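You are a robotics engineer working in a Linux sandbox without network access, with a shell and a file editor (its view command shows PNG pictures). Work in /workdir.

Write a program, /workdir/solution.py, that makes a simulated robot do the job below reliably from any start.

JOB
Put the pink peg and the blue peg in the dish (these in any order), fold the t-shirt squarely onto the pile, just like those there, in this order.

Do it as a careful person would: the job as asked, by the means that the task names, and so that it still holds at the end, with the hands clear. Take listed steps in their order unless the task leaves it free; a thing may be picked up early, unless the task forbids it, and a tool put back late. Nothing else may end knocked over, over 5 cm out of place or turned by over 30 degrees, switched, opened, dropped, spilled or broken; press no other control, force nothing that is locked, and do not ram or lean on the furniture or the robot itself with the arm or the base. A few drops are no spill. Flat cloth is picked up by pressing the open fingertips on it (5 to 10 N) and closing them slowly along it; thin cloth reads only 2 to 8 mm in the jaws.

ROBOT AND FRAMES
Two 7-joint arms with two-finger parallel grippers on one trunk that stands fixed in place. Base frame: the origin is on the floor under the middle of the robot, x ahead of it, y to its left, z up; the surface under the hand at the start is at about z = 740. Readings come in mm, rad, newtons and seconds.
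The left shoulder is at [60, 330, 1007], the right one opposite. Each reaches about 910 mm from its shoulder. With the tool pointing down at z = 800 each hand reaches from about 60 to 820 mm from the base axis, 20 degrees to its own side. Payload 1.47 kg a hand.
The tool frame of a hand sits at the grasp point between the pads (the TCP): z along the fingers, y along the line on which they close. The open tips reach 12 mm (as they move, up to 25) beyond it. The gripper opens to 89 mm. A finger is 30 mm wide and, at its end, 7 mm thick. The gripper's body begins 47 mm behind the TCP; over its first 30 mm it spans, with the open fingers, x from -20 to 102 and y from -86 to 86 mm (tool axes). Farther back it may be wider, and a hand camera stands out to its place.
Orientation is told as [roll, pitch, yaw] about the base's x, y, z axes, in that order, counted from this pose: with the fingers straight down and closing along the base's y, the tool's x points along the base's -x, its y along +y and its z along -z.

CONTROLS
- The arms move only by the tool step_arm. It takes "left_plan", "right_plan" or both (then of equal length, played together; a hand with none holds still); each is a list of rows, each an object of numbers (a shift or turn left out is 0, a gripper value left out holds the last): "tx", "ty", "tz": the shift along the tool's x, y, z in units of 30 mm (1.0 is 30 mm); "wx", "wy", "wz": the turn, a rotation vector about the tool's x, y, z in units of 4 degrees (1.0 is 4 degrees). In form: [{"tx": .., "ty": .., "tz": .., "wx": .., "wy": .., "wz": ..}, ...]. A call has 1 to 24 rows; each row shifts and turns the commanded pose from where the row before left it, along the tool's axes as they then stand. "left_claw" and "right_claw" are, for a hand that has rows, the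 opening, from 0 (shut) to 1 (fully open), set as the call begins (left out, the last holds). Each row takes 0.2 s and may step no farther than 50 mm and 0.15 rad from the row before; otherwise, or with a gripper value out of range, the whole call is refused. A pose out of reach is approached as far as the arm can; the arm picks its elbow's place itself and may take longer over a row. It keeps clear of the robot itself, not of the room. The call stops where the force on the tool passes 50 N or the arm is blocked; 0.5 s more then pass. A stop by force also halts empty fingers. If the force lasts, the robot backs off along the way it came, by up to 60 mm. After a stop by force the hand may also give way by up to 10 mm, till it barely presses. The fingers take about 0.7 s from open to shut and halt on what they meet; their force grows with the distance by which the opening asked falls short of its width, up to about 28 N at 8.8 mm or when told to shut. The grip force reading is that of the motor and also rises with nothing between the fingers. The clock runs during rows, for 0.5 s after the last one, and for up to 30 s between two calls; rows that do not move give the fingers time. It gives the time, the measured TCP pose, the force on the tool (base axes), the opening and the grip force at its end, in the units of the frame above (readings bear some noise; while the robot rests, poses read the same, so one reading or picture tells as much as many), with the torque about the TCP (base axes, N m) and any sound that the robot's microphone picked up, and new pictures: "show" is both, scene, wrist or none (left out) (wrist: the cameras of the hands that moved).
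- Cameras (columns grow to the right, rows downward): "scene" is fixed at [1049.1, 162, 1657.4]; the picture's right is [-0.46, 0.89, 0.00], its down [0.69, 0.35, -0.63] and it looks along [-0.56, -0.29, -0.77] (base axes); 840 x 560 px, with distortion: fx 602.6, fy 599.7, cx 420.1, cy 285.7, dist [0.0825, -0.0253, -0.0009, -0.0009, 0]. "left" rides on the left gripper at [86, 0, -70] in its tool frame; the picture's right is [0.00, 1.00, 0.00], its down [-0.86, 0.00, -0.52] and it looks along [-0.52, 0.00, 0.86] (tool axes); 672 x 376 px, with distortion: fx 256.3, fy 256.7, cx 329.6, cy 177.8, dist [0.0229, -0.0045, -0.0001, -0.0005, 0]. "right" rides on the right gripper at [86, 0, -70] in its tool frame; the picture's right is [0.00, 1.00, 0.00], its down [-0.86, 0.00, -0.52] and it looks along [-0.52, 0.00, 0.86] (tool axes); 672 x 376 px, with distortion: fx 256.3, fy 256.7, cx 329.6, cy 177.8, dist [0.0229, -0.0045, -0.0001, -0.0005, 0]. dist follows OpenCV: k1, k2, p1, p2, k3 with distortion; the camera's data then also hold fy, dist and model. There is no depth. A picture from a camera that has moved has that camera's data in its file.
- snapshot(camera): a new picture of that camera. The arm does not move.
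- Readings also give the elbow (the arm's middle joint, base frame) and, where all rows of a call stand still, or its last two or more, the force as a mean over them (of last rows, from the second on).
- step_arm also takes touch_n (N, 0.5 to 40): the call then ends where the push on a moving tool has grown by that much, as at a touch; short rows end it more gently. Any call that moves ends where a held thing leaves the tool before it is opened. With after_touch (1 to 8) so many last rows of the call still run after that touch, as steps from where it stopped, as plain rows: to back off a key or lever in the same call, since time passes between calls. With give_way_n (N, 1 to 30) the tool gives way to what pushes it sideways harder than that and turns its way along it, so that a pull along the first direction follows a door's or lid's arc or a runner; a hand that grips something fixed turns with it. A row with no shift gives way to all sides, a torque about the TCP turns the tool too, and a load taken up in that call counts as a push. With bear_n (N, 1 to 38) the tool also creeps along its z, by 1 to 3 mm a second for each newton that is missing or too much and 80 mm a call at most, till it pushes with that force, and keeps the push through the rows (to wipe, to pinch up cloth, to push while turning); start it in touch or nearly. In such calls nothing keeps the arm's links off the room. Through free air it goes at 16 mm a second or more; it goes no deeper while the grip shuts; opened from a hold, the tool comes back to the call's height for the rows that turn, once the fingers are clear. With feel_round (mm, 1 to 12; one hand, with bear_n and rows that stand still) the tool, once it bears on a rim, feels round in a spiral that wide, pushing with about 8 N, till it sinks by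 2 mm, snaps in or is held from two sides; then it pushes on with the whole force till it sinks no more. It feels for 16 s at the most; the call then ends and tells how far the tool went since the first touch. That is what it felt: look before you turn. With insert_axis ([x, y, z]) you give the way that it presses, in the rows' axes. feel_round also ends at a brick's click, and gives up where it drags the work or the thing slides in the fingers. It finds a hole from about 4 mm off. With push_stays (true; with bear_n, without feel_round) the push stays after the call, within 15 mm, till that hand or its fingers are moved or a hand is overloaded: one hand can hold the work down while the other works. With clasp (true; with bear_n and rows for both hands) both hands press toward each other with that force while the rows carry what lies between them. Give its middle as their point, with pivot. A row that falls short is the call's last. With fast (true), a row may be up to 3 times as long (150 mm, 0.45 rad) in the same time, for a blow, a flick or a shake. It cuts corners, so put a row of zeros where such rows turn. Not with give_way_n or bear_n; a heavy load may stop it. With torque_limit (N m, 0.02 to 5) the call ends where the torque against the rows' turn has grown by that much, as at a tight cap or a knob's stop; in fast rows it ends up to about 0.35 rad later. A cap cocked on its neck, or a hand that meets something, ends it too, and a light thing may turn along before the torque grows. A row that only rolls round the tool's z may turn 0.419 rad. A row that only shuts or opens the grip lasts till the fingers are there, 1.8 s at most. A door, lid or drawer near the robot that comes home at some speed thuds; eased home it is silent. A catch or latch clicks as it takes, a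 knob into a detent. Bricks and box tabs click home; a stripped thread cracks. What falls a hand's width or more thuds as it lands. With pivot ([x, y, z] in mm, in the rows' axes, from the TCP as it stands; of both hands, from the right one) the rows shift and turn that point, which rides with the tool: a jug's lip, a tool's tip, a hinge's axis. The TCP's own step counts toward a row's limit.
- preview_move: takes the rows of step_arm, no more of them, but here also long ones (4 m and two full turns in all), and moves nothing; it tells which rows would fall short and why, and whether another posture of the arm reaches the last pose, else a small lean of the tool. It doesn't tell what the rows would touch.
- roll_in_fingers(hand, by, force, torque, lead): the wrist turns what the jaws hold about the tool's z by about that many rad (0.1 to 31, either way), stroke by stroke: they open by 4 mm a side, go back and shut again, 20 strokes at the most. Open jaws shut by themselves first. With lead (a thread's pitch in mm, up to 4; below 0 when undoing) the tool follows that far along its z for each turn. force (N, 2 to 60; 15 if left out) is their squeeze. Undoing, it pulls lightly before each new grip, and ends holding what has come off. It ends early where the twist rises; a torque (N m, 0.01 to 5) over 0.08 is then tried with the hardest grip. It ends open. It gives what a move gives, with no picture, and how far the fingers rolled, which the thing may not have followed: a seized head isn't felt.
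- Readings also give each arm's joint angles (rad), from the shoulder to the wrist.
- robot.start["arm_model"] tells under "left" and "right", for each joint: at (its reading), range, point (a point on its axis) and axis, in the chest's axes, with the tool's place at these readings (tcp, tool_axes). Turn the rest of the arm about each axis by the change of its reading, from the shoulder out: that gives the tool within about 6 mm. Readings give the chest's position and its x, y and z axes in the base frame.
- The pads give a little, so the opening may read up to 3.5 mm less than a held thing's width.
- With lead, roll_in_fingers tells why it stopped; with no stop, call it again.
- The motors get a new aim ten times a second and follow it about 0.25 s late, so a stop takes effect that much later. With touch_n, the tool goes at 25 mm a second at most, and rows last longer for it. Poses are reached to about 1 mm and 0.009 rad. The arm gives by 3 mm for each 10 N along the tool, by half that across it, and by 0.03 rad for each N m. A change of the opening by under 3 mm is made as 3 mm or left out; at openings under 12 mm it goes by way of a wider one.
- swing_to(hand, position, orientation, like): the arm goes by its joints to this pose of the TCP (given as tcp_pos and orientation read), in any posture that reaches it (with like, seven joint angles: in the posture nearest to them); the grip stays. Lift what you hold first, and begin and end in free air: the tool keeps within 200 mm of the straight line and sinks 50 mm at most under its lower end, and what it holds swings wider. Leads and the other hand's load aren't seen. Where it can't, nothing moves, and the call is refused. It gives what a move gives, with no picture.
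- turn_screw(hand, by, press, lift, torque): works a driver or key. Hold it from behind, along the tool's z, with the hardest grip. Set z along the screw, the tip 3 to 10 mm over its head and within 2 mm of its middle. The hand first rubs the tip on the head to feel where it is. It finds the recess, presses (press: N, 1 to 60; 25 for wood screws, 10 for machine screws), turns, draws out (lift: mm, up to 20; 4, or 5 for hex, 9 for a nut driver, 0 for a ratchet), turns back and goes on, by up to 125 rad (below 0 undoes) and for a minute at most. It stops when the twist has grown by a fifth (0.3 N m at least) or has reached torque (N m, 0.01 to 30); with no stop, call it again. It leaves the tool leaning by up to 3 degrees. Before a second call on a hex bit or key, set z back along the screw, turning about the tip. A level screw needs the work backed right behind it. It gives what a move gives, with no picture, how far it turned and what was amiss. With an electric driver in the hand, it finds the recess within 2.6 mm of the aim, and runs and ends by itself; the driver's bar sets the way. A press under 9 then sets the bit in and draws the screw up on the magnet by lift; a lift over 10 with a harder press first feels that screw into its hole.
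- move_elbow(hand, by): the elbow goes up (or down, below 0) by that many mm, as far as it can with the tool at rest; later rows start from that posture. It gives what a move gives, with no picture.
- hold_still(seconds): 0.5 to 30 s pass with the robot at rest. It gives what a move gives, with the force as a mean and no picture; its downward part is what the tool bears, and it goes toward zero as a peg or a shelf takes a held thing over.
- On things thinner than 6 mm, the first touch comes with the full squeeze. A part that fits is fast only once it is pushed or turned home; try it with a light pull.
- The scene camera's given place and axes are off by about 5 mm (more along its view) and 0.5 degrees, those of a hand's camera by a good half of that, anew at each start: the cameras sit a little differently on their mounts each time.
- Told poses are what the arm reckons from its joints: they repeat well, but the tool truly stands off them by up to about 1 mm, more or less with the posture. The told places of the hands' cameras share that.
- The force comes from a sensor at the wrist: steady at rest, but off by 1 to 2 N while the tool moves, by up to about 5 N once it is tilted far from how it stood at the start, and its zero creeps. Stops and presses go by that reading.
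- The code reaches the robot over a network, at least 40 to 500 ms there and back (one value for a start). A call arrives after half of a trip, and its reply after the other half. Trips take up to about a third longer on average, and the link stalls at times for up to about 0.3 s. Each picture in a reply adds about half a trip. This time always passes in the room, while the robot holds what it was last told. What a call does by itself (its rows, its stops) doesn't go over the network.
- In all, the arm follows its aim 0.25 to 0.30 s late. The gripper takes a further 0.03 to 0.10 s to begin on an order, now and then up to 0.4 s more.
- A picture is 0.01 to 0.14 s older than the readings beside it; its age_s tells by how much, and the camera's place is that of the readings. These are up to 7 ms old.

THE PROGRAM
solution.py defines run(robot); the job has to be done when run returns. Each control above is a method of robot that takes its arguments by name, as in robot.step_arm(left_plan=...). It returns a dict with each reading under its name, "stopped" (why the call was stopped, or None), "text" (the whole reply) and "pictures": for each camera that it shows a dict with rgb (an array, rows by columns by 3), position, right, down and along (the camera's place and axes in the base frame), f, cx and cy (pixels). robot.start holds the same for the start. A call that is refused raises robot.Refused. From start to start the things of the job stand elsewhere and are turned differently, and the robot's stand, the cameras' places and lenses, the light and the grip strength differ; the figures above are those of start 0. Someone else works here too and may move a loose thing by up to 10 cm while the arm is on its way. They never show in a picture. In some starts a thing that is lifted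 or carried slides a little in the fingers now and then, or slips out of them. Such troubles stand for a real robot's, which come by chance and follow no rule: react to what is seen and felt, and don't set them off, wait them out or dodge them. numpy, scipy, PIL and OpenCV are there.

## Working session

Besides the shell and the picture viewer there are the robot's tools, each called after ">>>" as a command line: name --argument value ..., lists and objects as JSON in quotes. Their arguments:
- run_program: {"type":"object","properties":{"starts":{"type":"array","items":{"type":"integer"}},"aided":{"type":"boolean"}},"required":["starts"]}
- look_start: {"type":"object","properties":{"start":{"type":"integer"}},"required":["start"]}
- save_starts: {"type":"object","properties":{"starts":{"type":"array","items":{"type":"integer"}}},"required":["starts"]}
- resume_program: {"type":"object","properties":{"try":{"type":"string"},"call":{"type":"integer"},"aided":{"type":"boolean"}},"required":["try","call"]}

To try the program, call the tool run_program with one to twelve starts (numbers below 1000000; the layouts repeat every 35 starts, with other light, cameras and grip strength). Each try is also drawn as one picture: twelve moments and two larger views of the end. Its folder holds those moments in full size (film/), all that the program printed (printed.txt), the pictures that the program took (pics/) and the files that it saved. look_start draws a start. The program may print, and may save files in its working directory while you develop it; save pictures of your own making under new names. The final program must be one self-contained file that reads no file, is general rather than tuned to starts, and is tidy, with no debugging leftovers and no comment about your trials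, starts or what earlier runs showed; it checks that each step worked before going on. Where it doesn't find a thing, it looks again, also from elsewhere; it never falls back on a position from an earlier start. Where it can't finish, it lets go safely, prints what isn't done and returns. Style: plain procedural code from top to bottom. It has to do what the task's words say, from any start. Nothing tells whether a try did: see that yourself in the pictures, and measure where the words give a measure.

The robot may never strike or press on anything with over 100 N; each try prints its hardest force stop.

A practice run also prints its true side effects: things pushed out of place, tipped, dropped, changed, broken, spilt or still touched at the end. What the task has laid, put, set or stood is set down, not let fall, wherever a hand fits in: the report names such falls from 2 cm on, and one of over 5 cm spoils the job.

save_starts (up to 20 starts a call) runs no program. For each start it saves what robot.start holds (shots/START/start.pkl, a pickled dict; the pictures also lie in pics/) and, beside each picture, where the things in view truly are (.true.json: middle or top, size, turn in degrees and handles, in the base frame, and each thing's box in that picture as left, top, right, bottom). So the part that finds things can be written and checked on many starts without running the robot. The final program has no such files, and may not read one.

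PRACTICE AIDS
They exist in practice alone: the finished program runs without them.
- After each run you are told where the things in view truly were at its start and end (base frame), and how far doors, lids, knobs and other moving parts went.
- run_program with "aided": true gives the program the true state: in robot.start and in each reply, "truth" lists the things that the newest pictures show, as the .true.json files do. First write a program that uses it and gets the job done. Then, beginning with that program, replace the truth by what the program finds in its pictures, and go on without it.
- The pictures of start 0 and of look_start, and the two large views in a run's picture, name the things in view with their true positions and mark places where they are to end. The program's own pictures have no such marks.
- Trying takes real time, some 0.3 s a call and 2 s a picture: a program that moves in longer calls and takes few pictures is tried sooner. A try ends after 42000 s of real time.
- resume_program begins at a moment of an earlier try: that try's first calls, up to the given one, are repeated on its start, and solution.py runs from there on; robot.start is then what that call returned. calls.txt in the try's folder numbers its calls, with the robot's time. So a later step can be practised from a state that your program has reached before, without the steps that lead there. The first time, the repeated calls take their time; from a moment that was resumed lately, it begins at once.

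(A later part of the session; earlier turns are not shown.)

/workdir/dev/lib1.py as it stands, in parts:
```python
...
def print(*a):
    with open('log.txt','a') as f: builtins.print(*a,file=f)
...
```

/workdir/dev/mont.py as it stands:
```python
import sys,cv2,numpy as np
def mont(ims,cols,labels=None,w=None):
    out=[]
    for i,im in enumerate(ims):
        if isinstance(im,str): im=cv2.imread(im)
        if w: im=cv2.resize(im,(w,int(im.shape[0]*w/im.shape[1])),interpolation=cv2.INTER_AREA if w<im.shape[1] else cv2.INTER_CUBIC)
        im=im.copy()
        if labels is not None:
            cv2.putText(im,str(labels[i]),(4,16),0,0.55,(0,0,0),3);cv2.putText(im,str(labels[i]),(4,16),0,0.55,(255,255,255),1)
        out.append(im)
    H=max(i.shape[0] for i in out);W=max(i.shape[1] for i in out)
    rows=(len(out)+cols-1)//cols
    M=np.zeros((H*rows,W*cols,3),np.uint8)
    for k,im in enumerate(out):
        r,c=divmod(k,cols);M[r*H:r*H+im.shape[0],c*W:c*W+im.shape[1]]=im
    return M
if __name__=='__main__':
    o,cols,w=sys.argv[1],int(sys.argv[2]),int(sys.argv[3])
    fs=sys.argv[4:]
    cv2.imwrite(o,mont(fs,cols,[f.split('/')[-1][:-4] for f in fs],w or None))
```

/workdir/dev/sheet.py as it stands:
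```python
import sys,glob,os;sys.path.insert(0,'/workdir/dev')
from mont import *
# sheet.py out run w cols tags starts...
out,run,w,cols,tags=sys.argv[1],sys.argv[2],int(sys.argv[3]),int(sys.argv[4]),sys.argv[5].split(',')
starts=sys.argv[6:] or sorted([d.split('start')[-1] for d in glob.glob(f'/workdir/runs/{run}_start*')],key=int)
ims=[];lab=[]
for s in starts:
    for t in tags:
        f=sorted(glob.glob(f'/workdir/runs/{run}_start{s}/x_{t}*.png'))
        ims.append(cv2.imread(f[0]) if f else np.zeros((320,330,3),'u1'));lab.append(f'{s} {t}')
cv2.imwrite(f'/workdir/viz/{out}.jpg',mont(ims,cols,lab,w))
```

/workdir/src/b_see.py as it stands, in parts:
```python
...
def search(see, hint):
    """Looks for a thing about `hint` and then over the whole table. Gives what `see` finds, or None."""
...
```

```bash
cd /workdir; for s in 0 18; do grep -E "^LOOK" runs/010_start$s/log.txt | sed 's/, /,/g' | cut -c1-140; done; for s in 8 26 31; do echo == $s; grep -v "^    \(left\|right\)\|^HEM" runs/010_start$s/log.txt | sed -n '/SLEEVES/,/LOOK F/p' | sed 's/, /,/g; s/real=[0-9]* //' | cut -c1-150 | head -22; done; python dev/sheet.py a 010 470 4 flat,siders,sidels,pile 0 18 9
```

```text
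LOOK heap 1 [[643,-495,741],[706,-459,741],[799,-530,741],[633,-411,741]] [800,-446,745] 0.2 851.0
LOOK drag 2 [[562,-282,742],[623,-261,742],[718,-343,747],[580,-30,755]] [738,-194,742] 0.3 809.0
LOOK F 3 [[623,193,752],[636,-104,742],[379,-218,743],[374,212,769]] [480,15,746] 0.6 781.0
LOOK flat 4 [[694,165,754],[699,-144,742],[390,-167,741],[382,222,759]] [282,2,742] 0.9 776.0
LOOK siderh 5 [[711,155,753],[695,-7,753],[423,-160,741],[394,217,756]] [295,-7,742] 0.8 776.0
LOOK watch 6 [[711,155,753],[689,-8,753],[412,-25,765],[393,217,756]] [298,-8,742] 0.8 778.0
LOOK watch 7 [[711,156,753],[688,-9,753],[412,-10,765],[394,217,756]] [299,9,742] 0.7 778.0
LOOK siders 8 [[711,156,753],[688,-9,753],[410,-18,769],[394,217,756]] [302,17,742] 0.7 776.0
LOOK sidelh 9 [[711,27,762],[689,-4,756],[411,-19,769],[440,217,753]] [301,16,742] 0.6 776.0
LOOK watch 10 [[702,10,750],[689,-4,756],[408,-22,764],[444,4,752]] [302,18,742] 0.5 779.0
LOOK watch 11 [[701,12,750],[689,-3,755],[408,-37,764],[444,-10,752]] [301,1,742] 0.5 779.0
LOOK sidels 12 [[701,12,750],[689,-3,755],[409,-55,767],[446,-8,759]] [300,-13,742] 0.5 778.0
LOOK fold 13 [[304,-12,742],[318,-21,745],[409,-49,756],[457,-4,758]] [318,-19,742] 0.3 779.0
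LOOK pile 14 [[411,-252,742],[449,-463,777],[391,-439,794],[374,-332,796]] [450,-350,783] 0.3 818.0
LOOK heap 1 [[646,-408,741],[718,-398,741],[777,-499,741],[668,-326,741]] [809,-422,745] 0.2 851.0
LOOK drag 2 [[590,-286,742],[658,-258,741],[761,-335,749],[586,-35,755]] [754,-181,742] 0.4 807.0
LOOK F 3 [[638,155,746],[647,-160,744],[384,-257,744],[383,180,757]] [490,-27,746] 0.6 776.0
LOOK flat 4 [[709,138,743],[716,-182,745],[410,-182,741],[405,169,754]] [297,-34,742] 0.9 774.0
LOOK siderh 5 [[716,135,745],[718,-49,760],[436,-159,741],[406,169,754]] [303,-40,742] 0.8 772.0
LOOK watch 6 [[716,135,745],[716,-48,760],[417,-72,761],[406,169,754]] [302,-39,742] 0.7 778.0
LOOK siders 7 [[716,135,745],[716,-48,760],[423,-79,767],[406,169,754]] [303,-40,742] 0.7 779.0
LOOK sidelh 8 [[718,-2,762],[716,-52,759],[423,-79,767],[439,161,755]] [304,-37,742] 0.6 779.0
LOOK watch 9 [[717,-10,757],[716,-52,759],[423,-79,767],[441,-14,747]] [304,-36,742] 0.5 779.0
LOOK watch 10 [[715,-3,757],[716,-52,759],[423,-93,767],[441,-39,747]] [302,-54,742] 0.5 779.0
LOOK sidels 11 [[715,-3,757],[716,-52,759],[429,-94,771],[440,-40,749]] [303,-55,742] 0.5 780.0
LOOK fold 12 [[306,-19,745],[298,-66,742],[424,-98,762],[452,-37,747]] [321,-53,742] 0.3 779.0
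LOOK pile 13 [[458,-360,790],[484,-425,788],[396,-473,792],[388,-404,794]] [491,-374,783] 0.3 827.0
== 8
SLEEVES [612.0,74.0] [760.0,-120.0]
REFUSED right [756.3,-106.6,905.0,-74.5,-2.0,7.2] it found no way there; nothing moved
#58 step t=81.8 r [740,-102,942,-65,2,6] F[0.5,0.0,-0.1] w88.8  
   SHORT right [756.3,-106.6,905.0,-74.5,-2.0,7.2] [740.4,-102.2,942.0,-65.1,2.2,6.3] [0.302,1.161,-0.068,0.325,0.157,1.588,1.421]
#59 swin t=85.7  
#60 step t=87.8 l [622,61,844,129,0,0] F[-0.1,-0.1,-0.1] w43.7 r [749,-105,864,-71,0,7] F[0.1,0.1,0.2] w44.0  
   SHORT left [622.8,60.9,778.7,129.5,0.0,0.0] [622.4,61.4,843.8,129.3,-0.3,0.1] [0.468,0.646,-0.03,1.492,0.021,1.011,2.69]
   SHORT right [756.3,-106.6,779.8,-74.5,-2.0,7.2] [748.6,-104.7,864.5,-71.3,-0.3,7.2] [0.276,1.253,-0.002,0.372,0.124,1.487,1.51]
#61 step t=92.0 l [624,61,770,130,0,0] F[0.0,0.1,2.0] w43.7 stopped in row 18 (left hand): the force on the tool changed by as much as was asked; the 
#62 step t=95.8 r [752,-106,792,-73,-1,8] F[0.4,0.1,0.0] w44.0  
   SHORT right [756.3,-106.6,758.8,-74.5,-2.0,7.2] [752.5,-106.3,792.1,-73.3,-1.3,7.5] [0.262,1.381,0.049,0.34,0.086,1.407,1.536]
#63 step t=97.5 l [623,61,769,130,0,0] F[0.1,0.2,3.9] w43.7 r [752,-106,789,-73,-1,8] F[-0.2,0.1,0.4] w44.0  
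#64 step t=103.2 l [623,60,770,130,0,0] F[-0.4,-0.5,5.4] w5.6 r [752,-106,789,-73,-1,8] F[0.4,0.3,0.4] w0.0  
#65 step t=105.2 l [623,60,771,130,0,0] F[0.3,0.1,0.0] w50.1 r [752,-106,789,-73,-1,8] F[0.5,0.6,0.1] w50.1  
#66 step t=106.7 l [623,61,844,130,0,0] F[0.2,0.3,-0.4] w50.1 r [751,-107,833,-73,-1,8] F[0.4,0.7,-0.6] w50.1  
   SHORT left [622.9,59.7,879.5,129.6,0.5,-0.3] [623.2,60.6,843.7,129.7,-0.1,-0.2] [0.469,0.644,-0.031,1.496,0.026,1.002,2.693]
   SHORT right [752.5,-106.4,898.0,-73.3,-1.4,7.5] [751.1,-106.9,833.0,-73.3,-0.9,7.7] [0.25,1.255,0.086,0.459,0.051,1.408,1.546]
#67 step t=107.6 r [749,-107,848,-73,-1,8] F[0.5,0.1,0.1] w50.1  
   SHORT right [751.1,-106.9,905.0,-73.3,-0.9,7.7] [749.3,-107.3,847.8,-73.2,-0.9,7.6] [0.25,1.237,0.086,0.45,0.052,1.435,1.548]
#68 swin t=110.2  
#69 step t=111.2 l [624,61,905,130,0,0] F[0.1,-0.4,-0.8] w50.1  
#70 swin t=115.0  
== 26
SLEEVES [554.0,-74.0] [718.0,-260.0]
#76 swin t=97.8  
#77 swin t=101.8  
#78 step t=103.4 l [564,-88,779,125,0,0] F[0.0,-0.3,0.3] w43.6 r [716,-243,779,-77,0,0] F[0.0,0.0,0.7] w43.6  
#79 step t=105.0 l [563,-88,766,125,0,0] F[-0.1,-0.3,0.9] w43.6 stopped in row 5 (left hand): the force on the tool changed by as much as was asked; t
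#80 step t=106.6 r [715,-243,767,-77,0,0] F[-0.1,0.2,0.9] w43.6 stopped in row 5 (right hand): the force on the tool changed by as much as was asked; 
#81 step t=107.4 l [564,-88,766,125,0,0] F[-0.2,-0.1,2.6] w43.6 r [715,-243,766,-77,0,0] F[0.1,0.1,3.0] w43.6  
#82 step t=113.0 l [564,-89,767,125,1,0] F[-0.3,-0.6,3.4] w5.2 r [715,-243,767,-77,0,0] F[-1.2,-0.3,4.5] w3.6  
#83 step t=118.2 l [685,331,1177,70,15,0] F[0.0,0.0,-1.2] w3.2 r [560,-16,1174,-110,8,5] F[0.0,0.1,-0.2] w3.6  
#84 step t=119.0 l [690,345,1178,70,15,1] F[-0.5,-0.8,-0.7] w3.2 r [555,-31,1173,-110,8,5] F[0.1,0.2,-0.4] w3.6  
#85 step t=119.8 l [692,352,1178,70,15,1] F[-0.3,-0.6,-0.6] w3.2 r [552,-38,1173,-110,8,5] F[-0.1,0.1,-0.7] w3.6  
#86 step t=120.8 l [698,365,1177,70,15,1] F[-0.3,-0.7,-0.6] w3.2 r [548,-51,1174,-110,8,5] F[0.0,0.3,0.0] w3.6  
#87 step t=121.6 l [700,372,1178,70,15,1] F[0.0,-0.8,-1.0] w3.2 r [545,-58,1174,-110,8,5] F[0.1,0.7,-0.1] w3.6  
#88 step t=122.4 l [703,378,1177,70,15,1] F[-0.6,-1.5,-0.7] w3.2 r [543,-64,1173,-110,8,5] F[0.4,0.8,-0.3] w3.6  
HALF 236
#89 step t=126.6 l [472,461,777,70,0,0] F[-0.3,-0.9,-0.2] w3.2 r [316,29,776,-110,1,0] F[0.3,-0.3,-0.1] w3.6  
#90 step t=127.8 l [472,460,777,70,0,0] F[-0.4,-0.4,0.0] w49.7 r [316,29,776,-110,0,0] F[0.0,0.1,0.1] w50.0  
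#91 step t=129.4 l [471,461,886,70,0,0] F[-0.2,-0.4,-0.3] w49.7 r [315,28,885,-110,0,0] F[0.0,0.0,-0.1] w50.0  
#92 step t=130.3 r [316,29,905,-110,0,0] F[0.1,-0.4,0.0] w50.0  
#93 swin t=134.3  
#94 step t=135.1 l [471,461,905,70,0,0] F[-0.4,-0.4,-0.1] w49.7  
#95 swin t=137.4  
== 31
SLEEVES [632.0,120.0] [680.0,-118.0]
#57 swin t=97.1  
#58 swin t=101.5  
#59 step t=103.3 l [637,104,779,111,0,0] F[-0.1,0.1,0.0] w44.3 r [682,-101,779,-98,0,0] F[0.5,0.2,0.3] w44.3  
#60 step t=105.0 l [638,104,769,111,0,0] F[0.2,-0.1,1.8] w44.3 stopped in row 5 (left hand): the force on the tool changed by as much as was asked; th
#61 step t=106.8 r [682,-102,766,-98,0,0] F[0.5,0.3,1.0] w44.3 stopped in row 5 (right hand): the force on the tool changed by as much as was asked; t
#62 step t=107.9 l [638,104,769,111,0,0] F[-0.1,0.3,3.0] w44.3 r [683,-101,766,-98,0,0] F[-0.2,-0.4,3.0] w44.3  
#63 step t=110.3 l [638,104,770,111,0,0] F[-0.2,-0.4,4.3] w4.3 r [684,-101,767,-98,0,0] F[0.8,-0.1,3.4] w4.7  
#64 step t=115.8 l [699,433,1176,60,20,3] F[0.0,-0.2,-0.7] w4.3 r [518,112,1174,-120,12,12] F[0.0,0.0,-0.4] w4.3  
#65 step t=117.6 l [707,447,1176,60,20,3] F[-0.2,-0.3,-0.7] w4.3 r [510,99,1174,-120,12,12] F[0.6,0.3,-0.7] w4.3  
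#66 step t=118.6 l [710,453,1176,60,20,3] F[-0.3,-0.4,-0.5] w4.3 r [507,93,1174,-120,12,12] F[0.5,0.4,-0.9] w4.3  
#67 step t=119.8 l [713,458,1177,60,20,3] F[-0.6,-1.4,-0.5] w4.3 r [503,87,1174,-120,12,12] F[0.9,1.2,-0.9] w4.3  
HALF 214
#68 step t=126.3 l [573,543,818,60,0,0] F[-0.8,-1.3,-0.3] w4.0 r [364,182,820,-51,0,0] F[1.4,1.5,0.0] w4.3  
#69 step t=131.9 l [526,561,789,60,-1,-1] F[-6.7,-10.3,-0.1] w4.0 r [323,211,797,132,0,1] F[7.4,10.2,-0.3] w4.3  
#70 step t=135.6 l [500,571,773,59,-1,-1] F[-10.8,-18.8,4.1] w4.0 r [302,229,785,239,1,2] F[12.2,18.7,-0.3] w4.0  
   SHORT left [502.4,581.5,776.2,60.0,0.0,0.0] [499.7,570.7,773.4,59.4,-1.2,-1.4] [-0.475,0.422,-0.03,2.087,0.038,0.663,0.503]
   SHORT right [294.4,221.2,776.2,240.0,0.0,0.0] [301.7,229.3,784.8,239.1,0.7,2.0] [0.421,0.977,0.995,1.602,-0.925,1.049,-2.492]
#71 step t=138.2 l [496,565,772,59,-2,-2] F[-0.1,0.4,-0.2] w50.5 r [306,234,788,239,1,3] F[0.3,0.1,-0.1] w49.6  
#72 step t=140.2 l [503,582,886,59,-2,-2] F[-0.2,-0.1,-0.2] w50.5 r [293,221,888,239,1,3] F[0.4,0.4,-0.2] w49.6  
   SHORT left [496.3,564.9,881.2,59.2,-1.8,-2.4] [503.0,582.2,886.1,59.2,-1.7,-2.3] [-0.482,0.253,-0.047,1.955,0.038,0.981,0.483]
   SHORT right [306.3,233.6,897.2,238.6,1.4,2.9] [293.2,221.1,887.8,238.6,1.5,2.9] [0.339,0.798,1.126,1.623,-0.789,1.169,-2.527]
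```

View /workdir/viz/a.jpg

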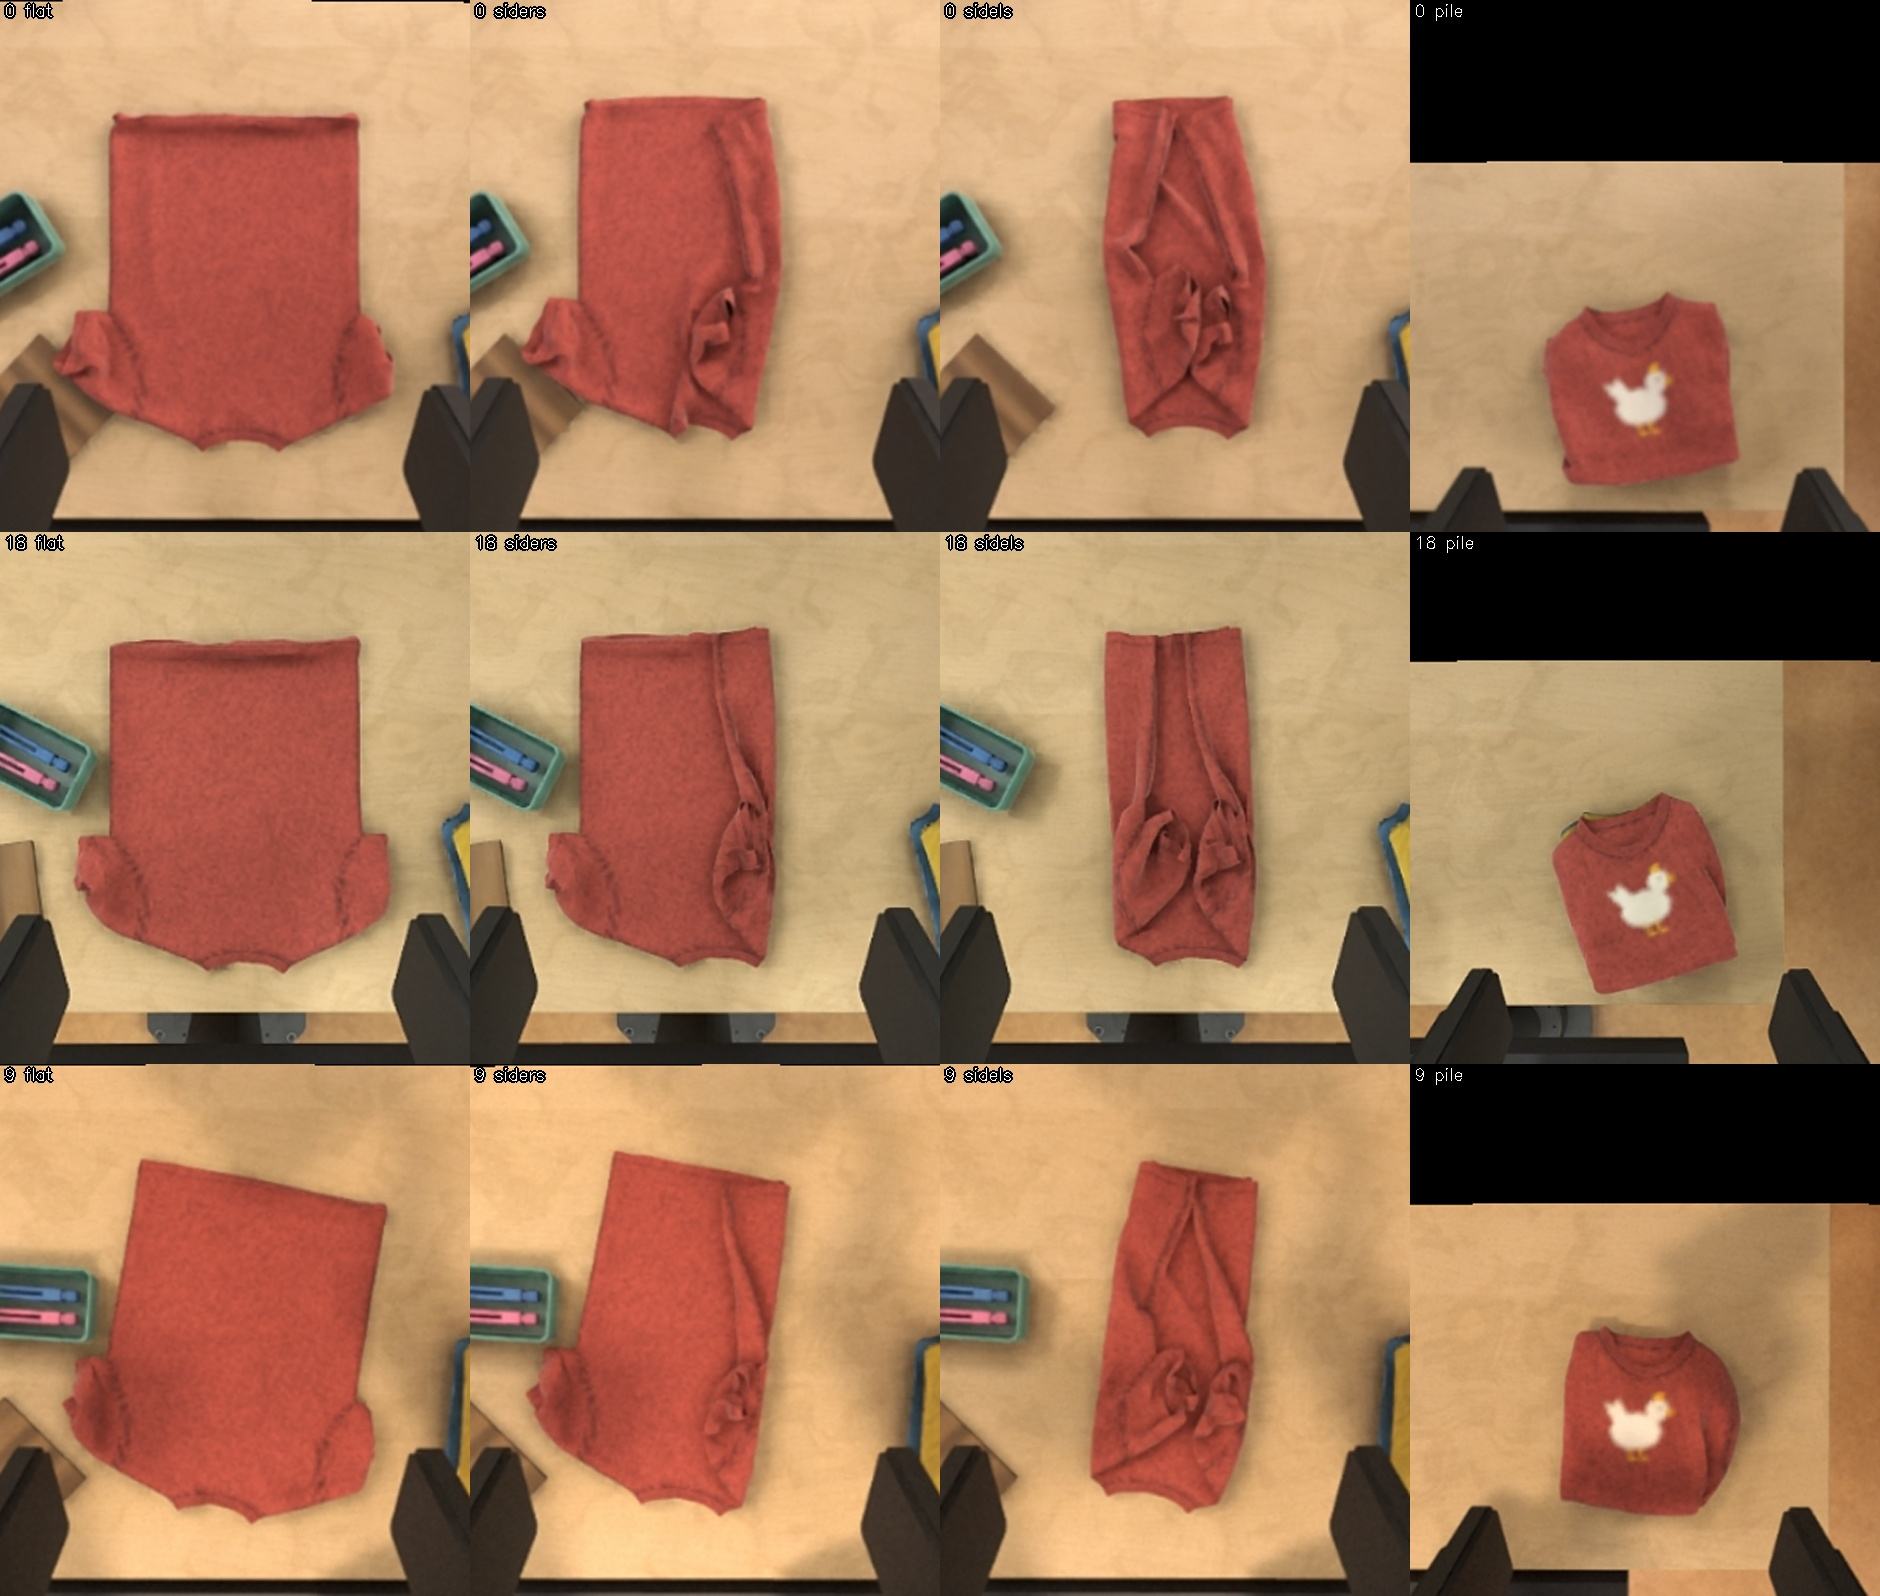

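```bash
cd /workdir
cat > dev/tm.py <<'E'
import sys,re
for s in sys.argv[2:]:
    out=[];acc=0;t0=0;t=0;tot=0
    for l in open(f'/workdir/runs/{sys.argv[1]}_start{s}/log.txt'):
        m=re.search(r't=([\d.]+) real=(\d+)',l)
        if m: t=float(m[1]);acc+=int(m[2])
        if l.startswith('LOOK') and 'watch' not in l: out.append(f"{l.split()[1]} {t-t0:.0f}s/{acc/60:.1f}m");tot+=acc;acc=0;t0=t
    print(s,' | '.join(out),'total %.0f'%(tot/60))
E
python dev/tm.py 010 18 0 9 31 30 32; grep -n "swin" runs/010_start31/log.txt | sed -n '40,200p' | awk '{print $3,$4}' | tr '\n' ' ' | cut -c1-900; grep -c "LOOK" runs/010_start31/log.txt
```

```text
18 heap 68s/2.2m | drag 22s/4.4m | F 44s/12.9m | flat 37s/7.9m | siderh 18s/3.3m | siders 20s/4.2m | sidelh 23s/3.6m | sidels 31s/6.7m | fold 40s/6.8m | pile 36s/11.2m total 63
0 heap 77s/2.4m | drag 28s/6.9m | F 47s/13.0m | flat 37s/7.8m | siderh 25s/4.1m | siders 27s/5.0m | sidelh 20s/3.5m | sidels 21s/5.2m | fold 46s/7.3m | pile 37s/10.2m total 65
9 heap 65s/2.2m | drag 22s/5.3m | F 38s/9.9m | flat 35s/6.6m | siderh 20s/3.7m | siders 18s/3.3m | sidelh 18s/3.2m | sidels 26s/5.8m | fold 38s/7.0m | pile 37s/13.3m total 60
31 heap 93s/3.1m | F 56s/22.4m | flat 58s/16.8m | flat 60s/15.5m | flat 62s/11.8m | flat 61s/10.6m | flat 60s/12.0m | flat 57s/9.3m total 101
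30 heap 74s/2.6m | drag 27s/6.9m | F 46s/14.1m | flat 38s/7.3m | siderh 27s/4.4m | siders 31s/6.7m | sidelh 25s/5.7m | sidels 21s/4.7m | fold 44s/6.9m | pile 37s/7.3m total 67
32 heap 77s/2.4m | drag 27s/6.2m | F 49s/13.9m | flat 40s/8.2m | siderh 21s/4.8m | siders 24s/5.6m | sidelh 19s/2.2m | sidelh 18s/2.2m | sidelh 18s/2.1m | sidels 29s/5.1m | fold 41s/5.0m | pile 44s/9.3m total 67
t=502.6 real=7 t=506.8 real=4 t=511.6 real=4 t=515.7 real=6 t=558.5 real=3 t=564.0 real=7 
8
```

View /workdir/runs/010_start18/film.png

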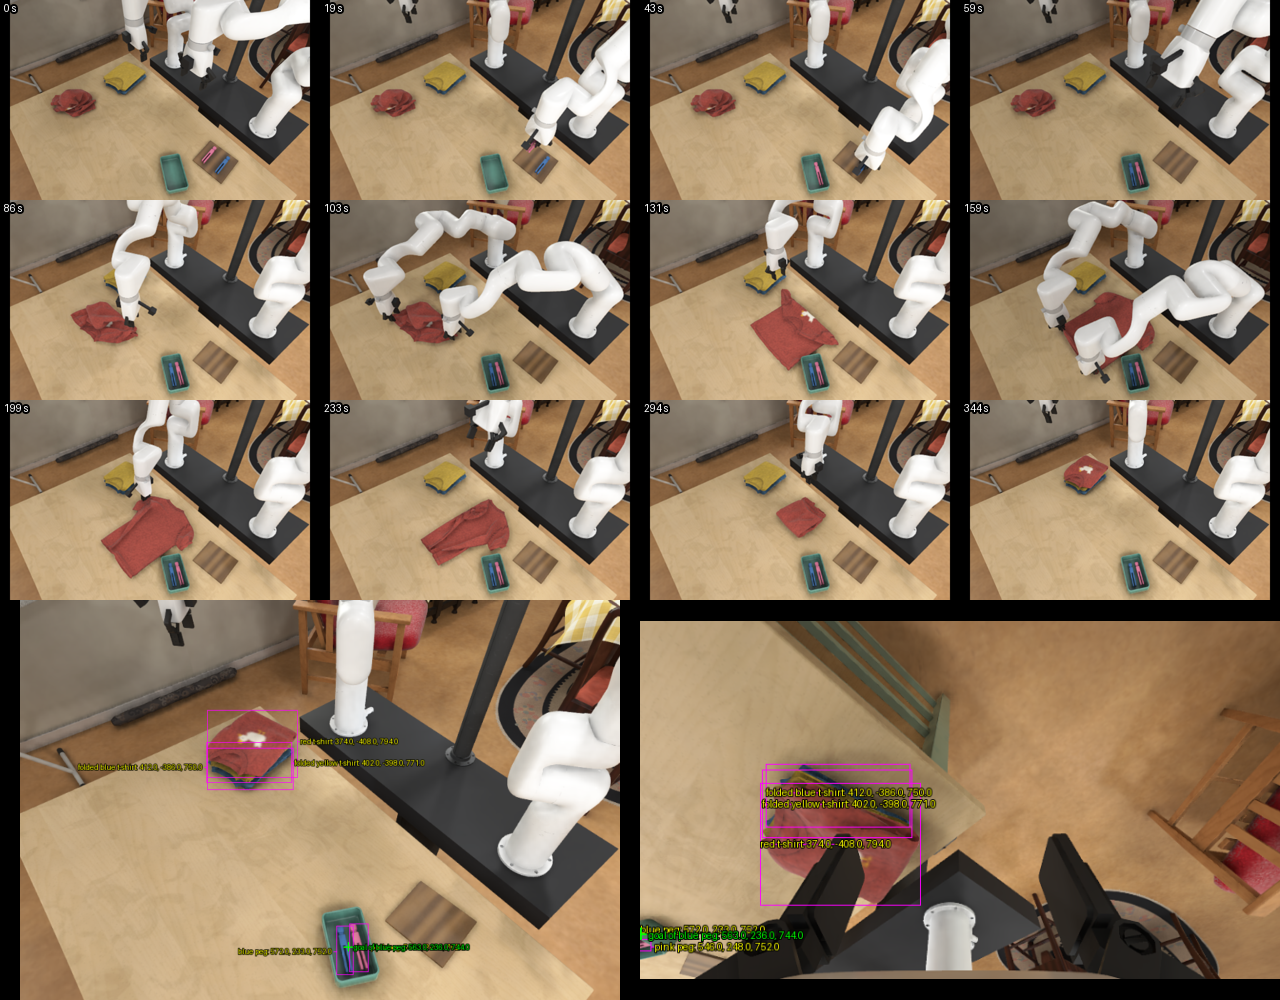

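```bash
cd /workdir; ls runs/008_*/x_4a.png; python - <<'E'
import sys;sys.path.insert(0,'dev')
from mont import *
fs=['runs/008_start4/x_4a.png','runs/008_start21/x_4a.png','runs/008_start20/x_4right.png','runs/008_start20/x_4left.png']
import glob
fs+=[glob.glob(f'runs/010_start{s}/x_{t}*')[0] for s,t in((18,'siderh'),(18,'sidelh'),(19,'siderh'),(14,'flat'))]
cv2.imwrite('viz/a.jpg',mont(fs,4,[f[5:] for f in fs],420))
E
```

```text
runs/008_start13/x_4a.png
runs/008_start15/x_4a.png
runs/008_start21/x_4a.png
runs/008_start4/x_4a.png
```

View /workdir/viz/a.jpg

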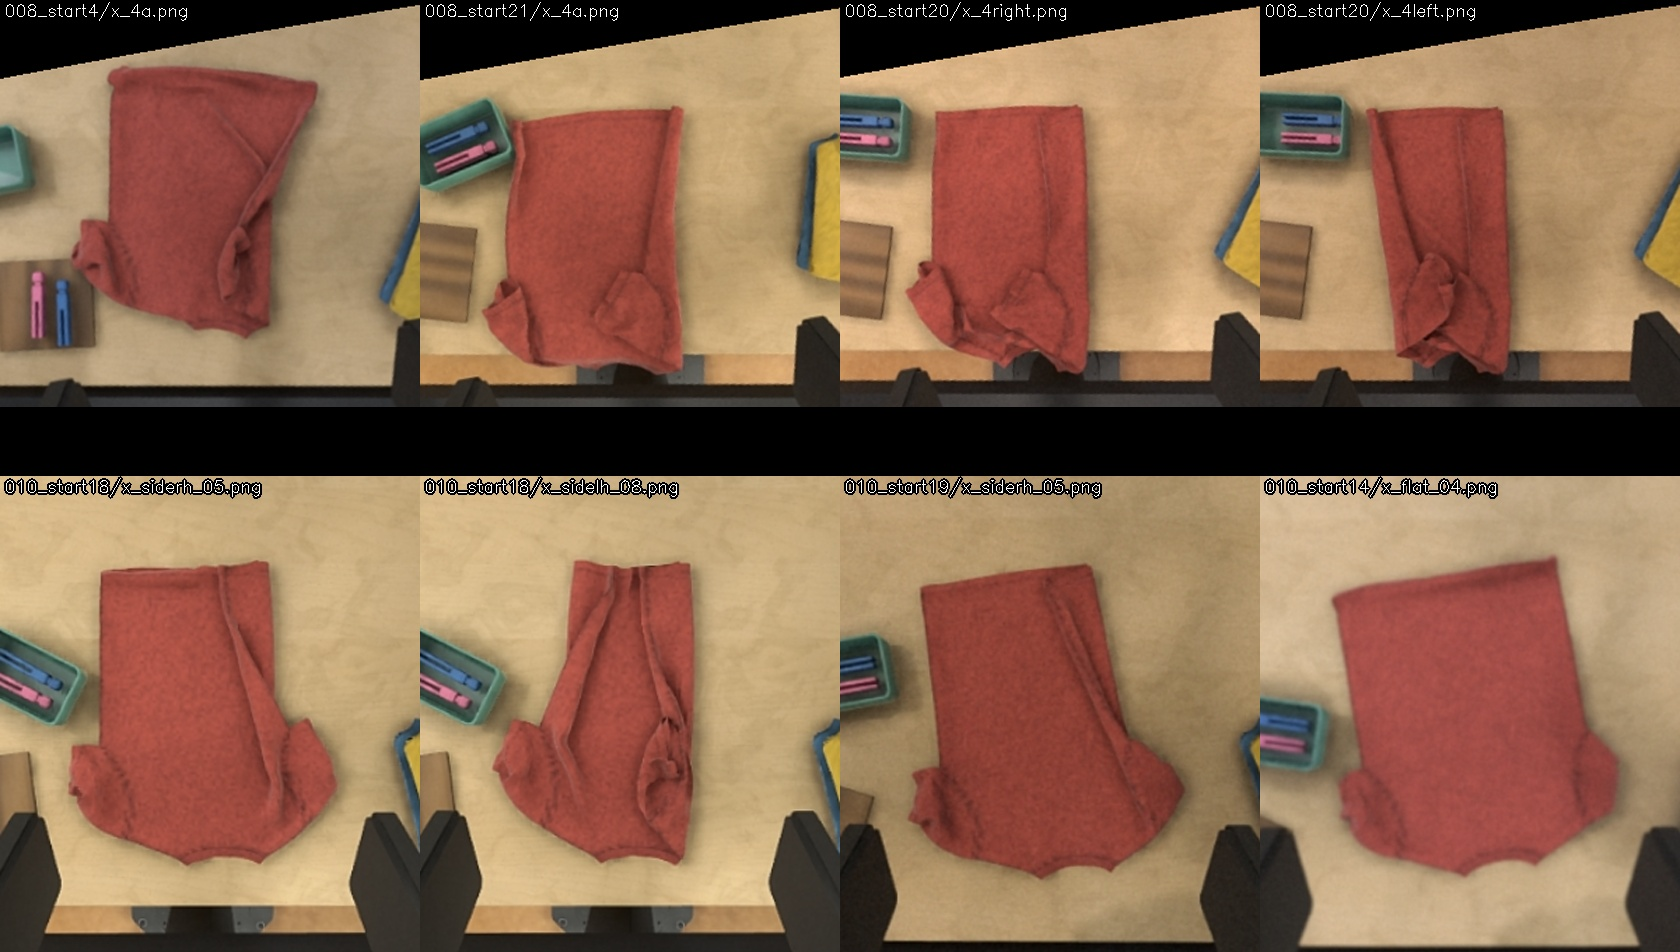

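```bash
cd /workdir; grep -v "^    \(left\|right\)\|^HEM" runs/010_start32/log.txt | sed -n '/SIDE -1 sleeve/,/SIDE 1 hem/p' | sed 's/, /,/g; s/real=[0-9]* //' | grep step | cut -c1-110; for s in 9 14 19 18; do grep -v "^    \(left\|right\)\|^HEM" runs/010_start$s/log.txt | sed -n '/SIDE -1 sleeve/,/SIDE 1 hem/p' | sed 's/, /,/g; s/real=[0-9]* //' | grep step | sed -n '3,6p' | cut -c1-90; echo; done; grep -E "^LOOK" runs/010_start26/log.txt | sed 's/, /,/g' | cut -c1-140;  python dev/sheet.py a 010 420 4 heap,F,flat 26; python dev/sheet.py b 010 420 4 heap 29; python dev/mont.py viz/a.jpg 4 420 runs/010_start26/x_heap* runs/010_start26/x_F* runs/010_start26/x_flat_03.png runs/010_start18/x_heap*
```

```text
#134 step t=243.8 r [734,25,782,-16,22,-6] F[-0.4,-0.5,-1.7] w23.5  
#135 step t=245.5 r [735,24,771,-15,22,-6] F[-0.3,-0.1,-0.1] w23.5 stopped in row 5 (right hand): the force on
#136 step t=246.6 r [735,24,771,-15,22,-6] F[-0.7,-0.2,1.5] w24.1  
#137 step t=247.8 r [735,24,770,-15,22,-6] F[0.0,-0.7,1.2] w0.0  
#138 step t=249.2 r [735,25,770,-15,22,-6] F[-0.3,0.5,1.1] w33.9  
#139 step t=251.2 r [730,10,877,-15,22,-6] F[-0.4,-0.7,-1.5] w33.9  
#140 step t=253.0 r [730,9,904,-15,22,-6] F[-0.7,-0.3,-1.0] w33.9  
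#142 step t=257.6 r [439,-70,1220,0,31,0] F[-0.9,0.1,-2.2] w88.8  
#131 step t=203.8 r [715,-23,769,-11,7,-1] F[-0.8,0.3,3.1] w33.9  
#132 step t=205.0 r [716,-24,769,-11,7,-1] F[-0.1,-0.5,3.6] w2.3  
#133 step t=207.0 r [692,-151,773,-11,0,0] F[0.4,1.0,2.1] w2.3  
#134 step t=208.0 r [692,-151,772,-11,0,0] F[0.2,-0.2,1.0] w33.6  

#138 step t=259.5 r [686,-22,768,8,0,0] F[-0.6,0.5,3.8] w33.8  
#139 step t=261.4 r [687,-22,768,8,0,0] F[0.2,-0.2,3.8] w2.5  
#140 step t=263.7 r [704,-153,772,8,0,0] F[0.1,0.6,2.4] w2.5  
#141 step t=265.9 r [704,-153,771,8,0,0] F[0.5,0.1,2.6] w33.1  

#135 step t=238.3 r [678,-16,767,5,0,0] F[-0.5,-0.4,2.7] w23.6  
#136 step t=239.5 r [678,-17,767,5,0,0] F[0.3,0.0,2.8] w2.5  
#137 step t=241.7 r [689,-149,772,5,0,0] F[-0.4,0.3,1.7] w2.5  
#138 step t=243.1 r [688,-150,770,5,0,0] F[-0.1,-0.2,0.5] w34.0  

#133 step t=219.6 l [698,127,768,0,0,0] F[-0.9,0.7,2.8] w23.6  
#134 step t=221.0 l [699,127,767,0,0,0] F[-0.8,0.1,2.5] w2.0  
#135 step t=223.2 l [696,0,772,0,4,-2] F[-0.6,0.8,0.9] w2.0  
#136 step t=224.5 l [695,0,772,0,4,-2] F[-0.6,0.2,0.5] w34.0  

LOOK heap 1 [[564,-182,741],[633,-158,741],[710,-245,741],[570,-97,741]] [727,-164,745] 0.2 851.0
LOOK F 2 [[699,264,742],[564,-4,742],[307,29,746],[471,448,754]] [490,205,746] 0.7 771.0
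LOOK flat 3 [[748,273,742],[638,-2,746],[419,152,741],[466,367,746]] [307,257,742] 0.8 782.0
LOOK flat 4 [[740,275,742],[633,0,741],[399,168,741],[455,363,747]] [301,251,742] 0.8 774.0
LOOK flat 5 [[725,257,742],[650,3,742],[386,182,741],[448,347,748]] [296,224,742] 0.7 770.0
```

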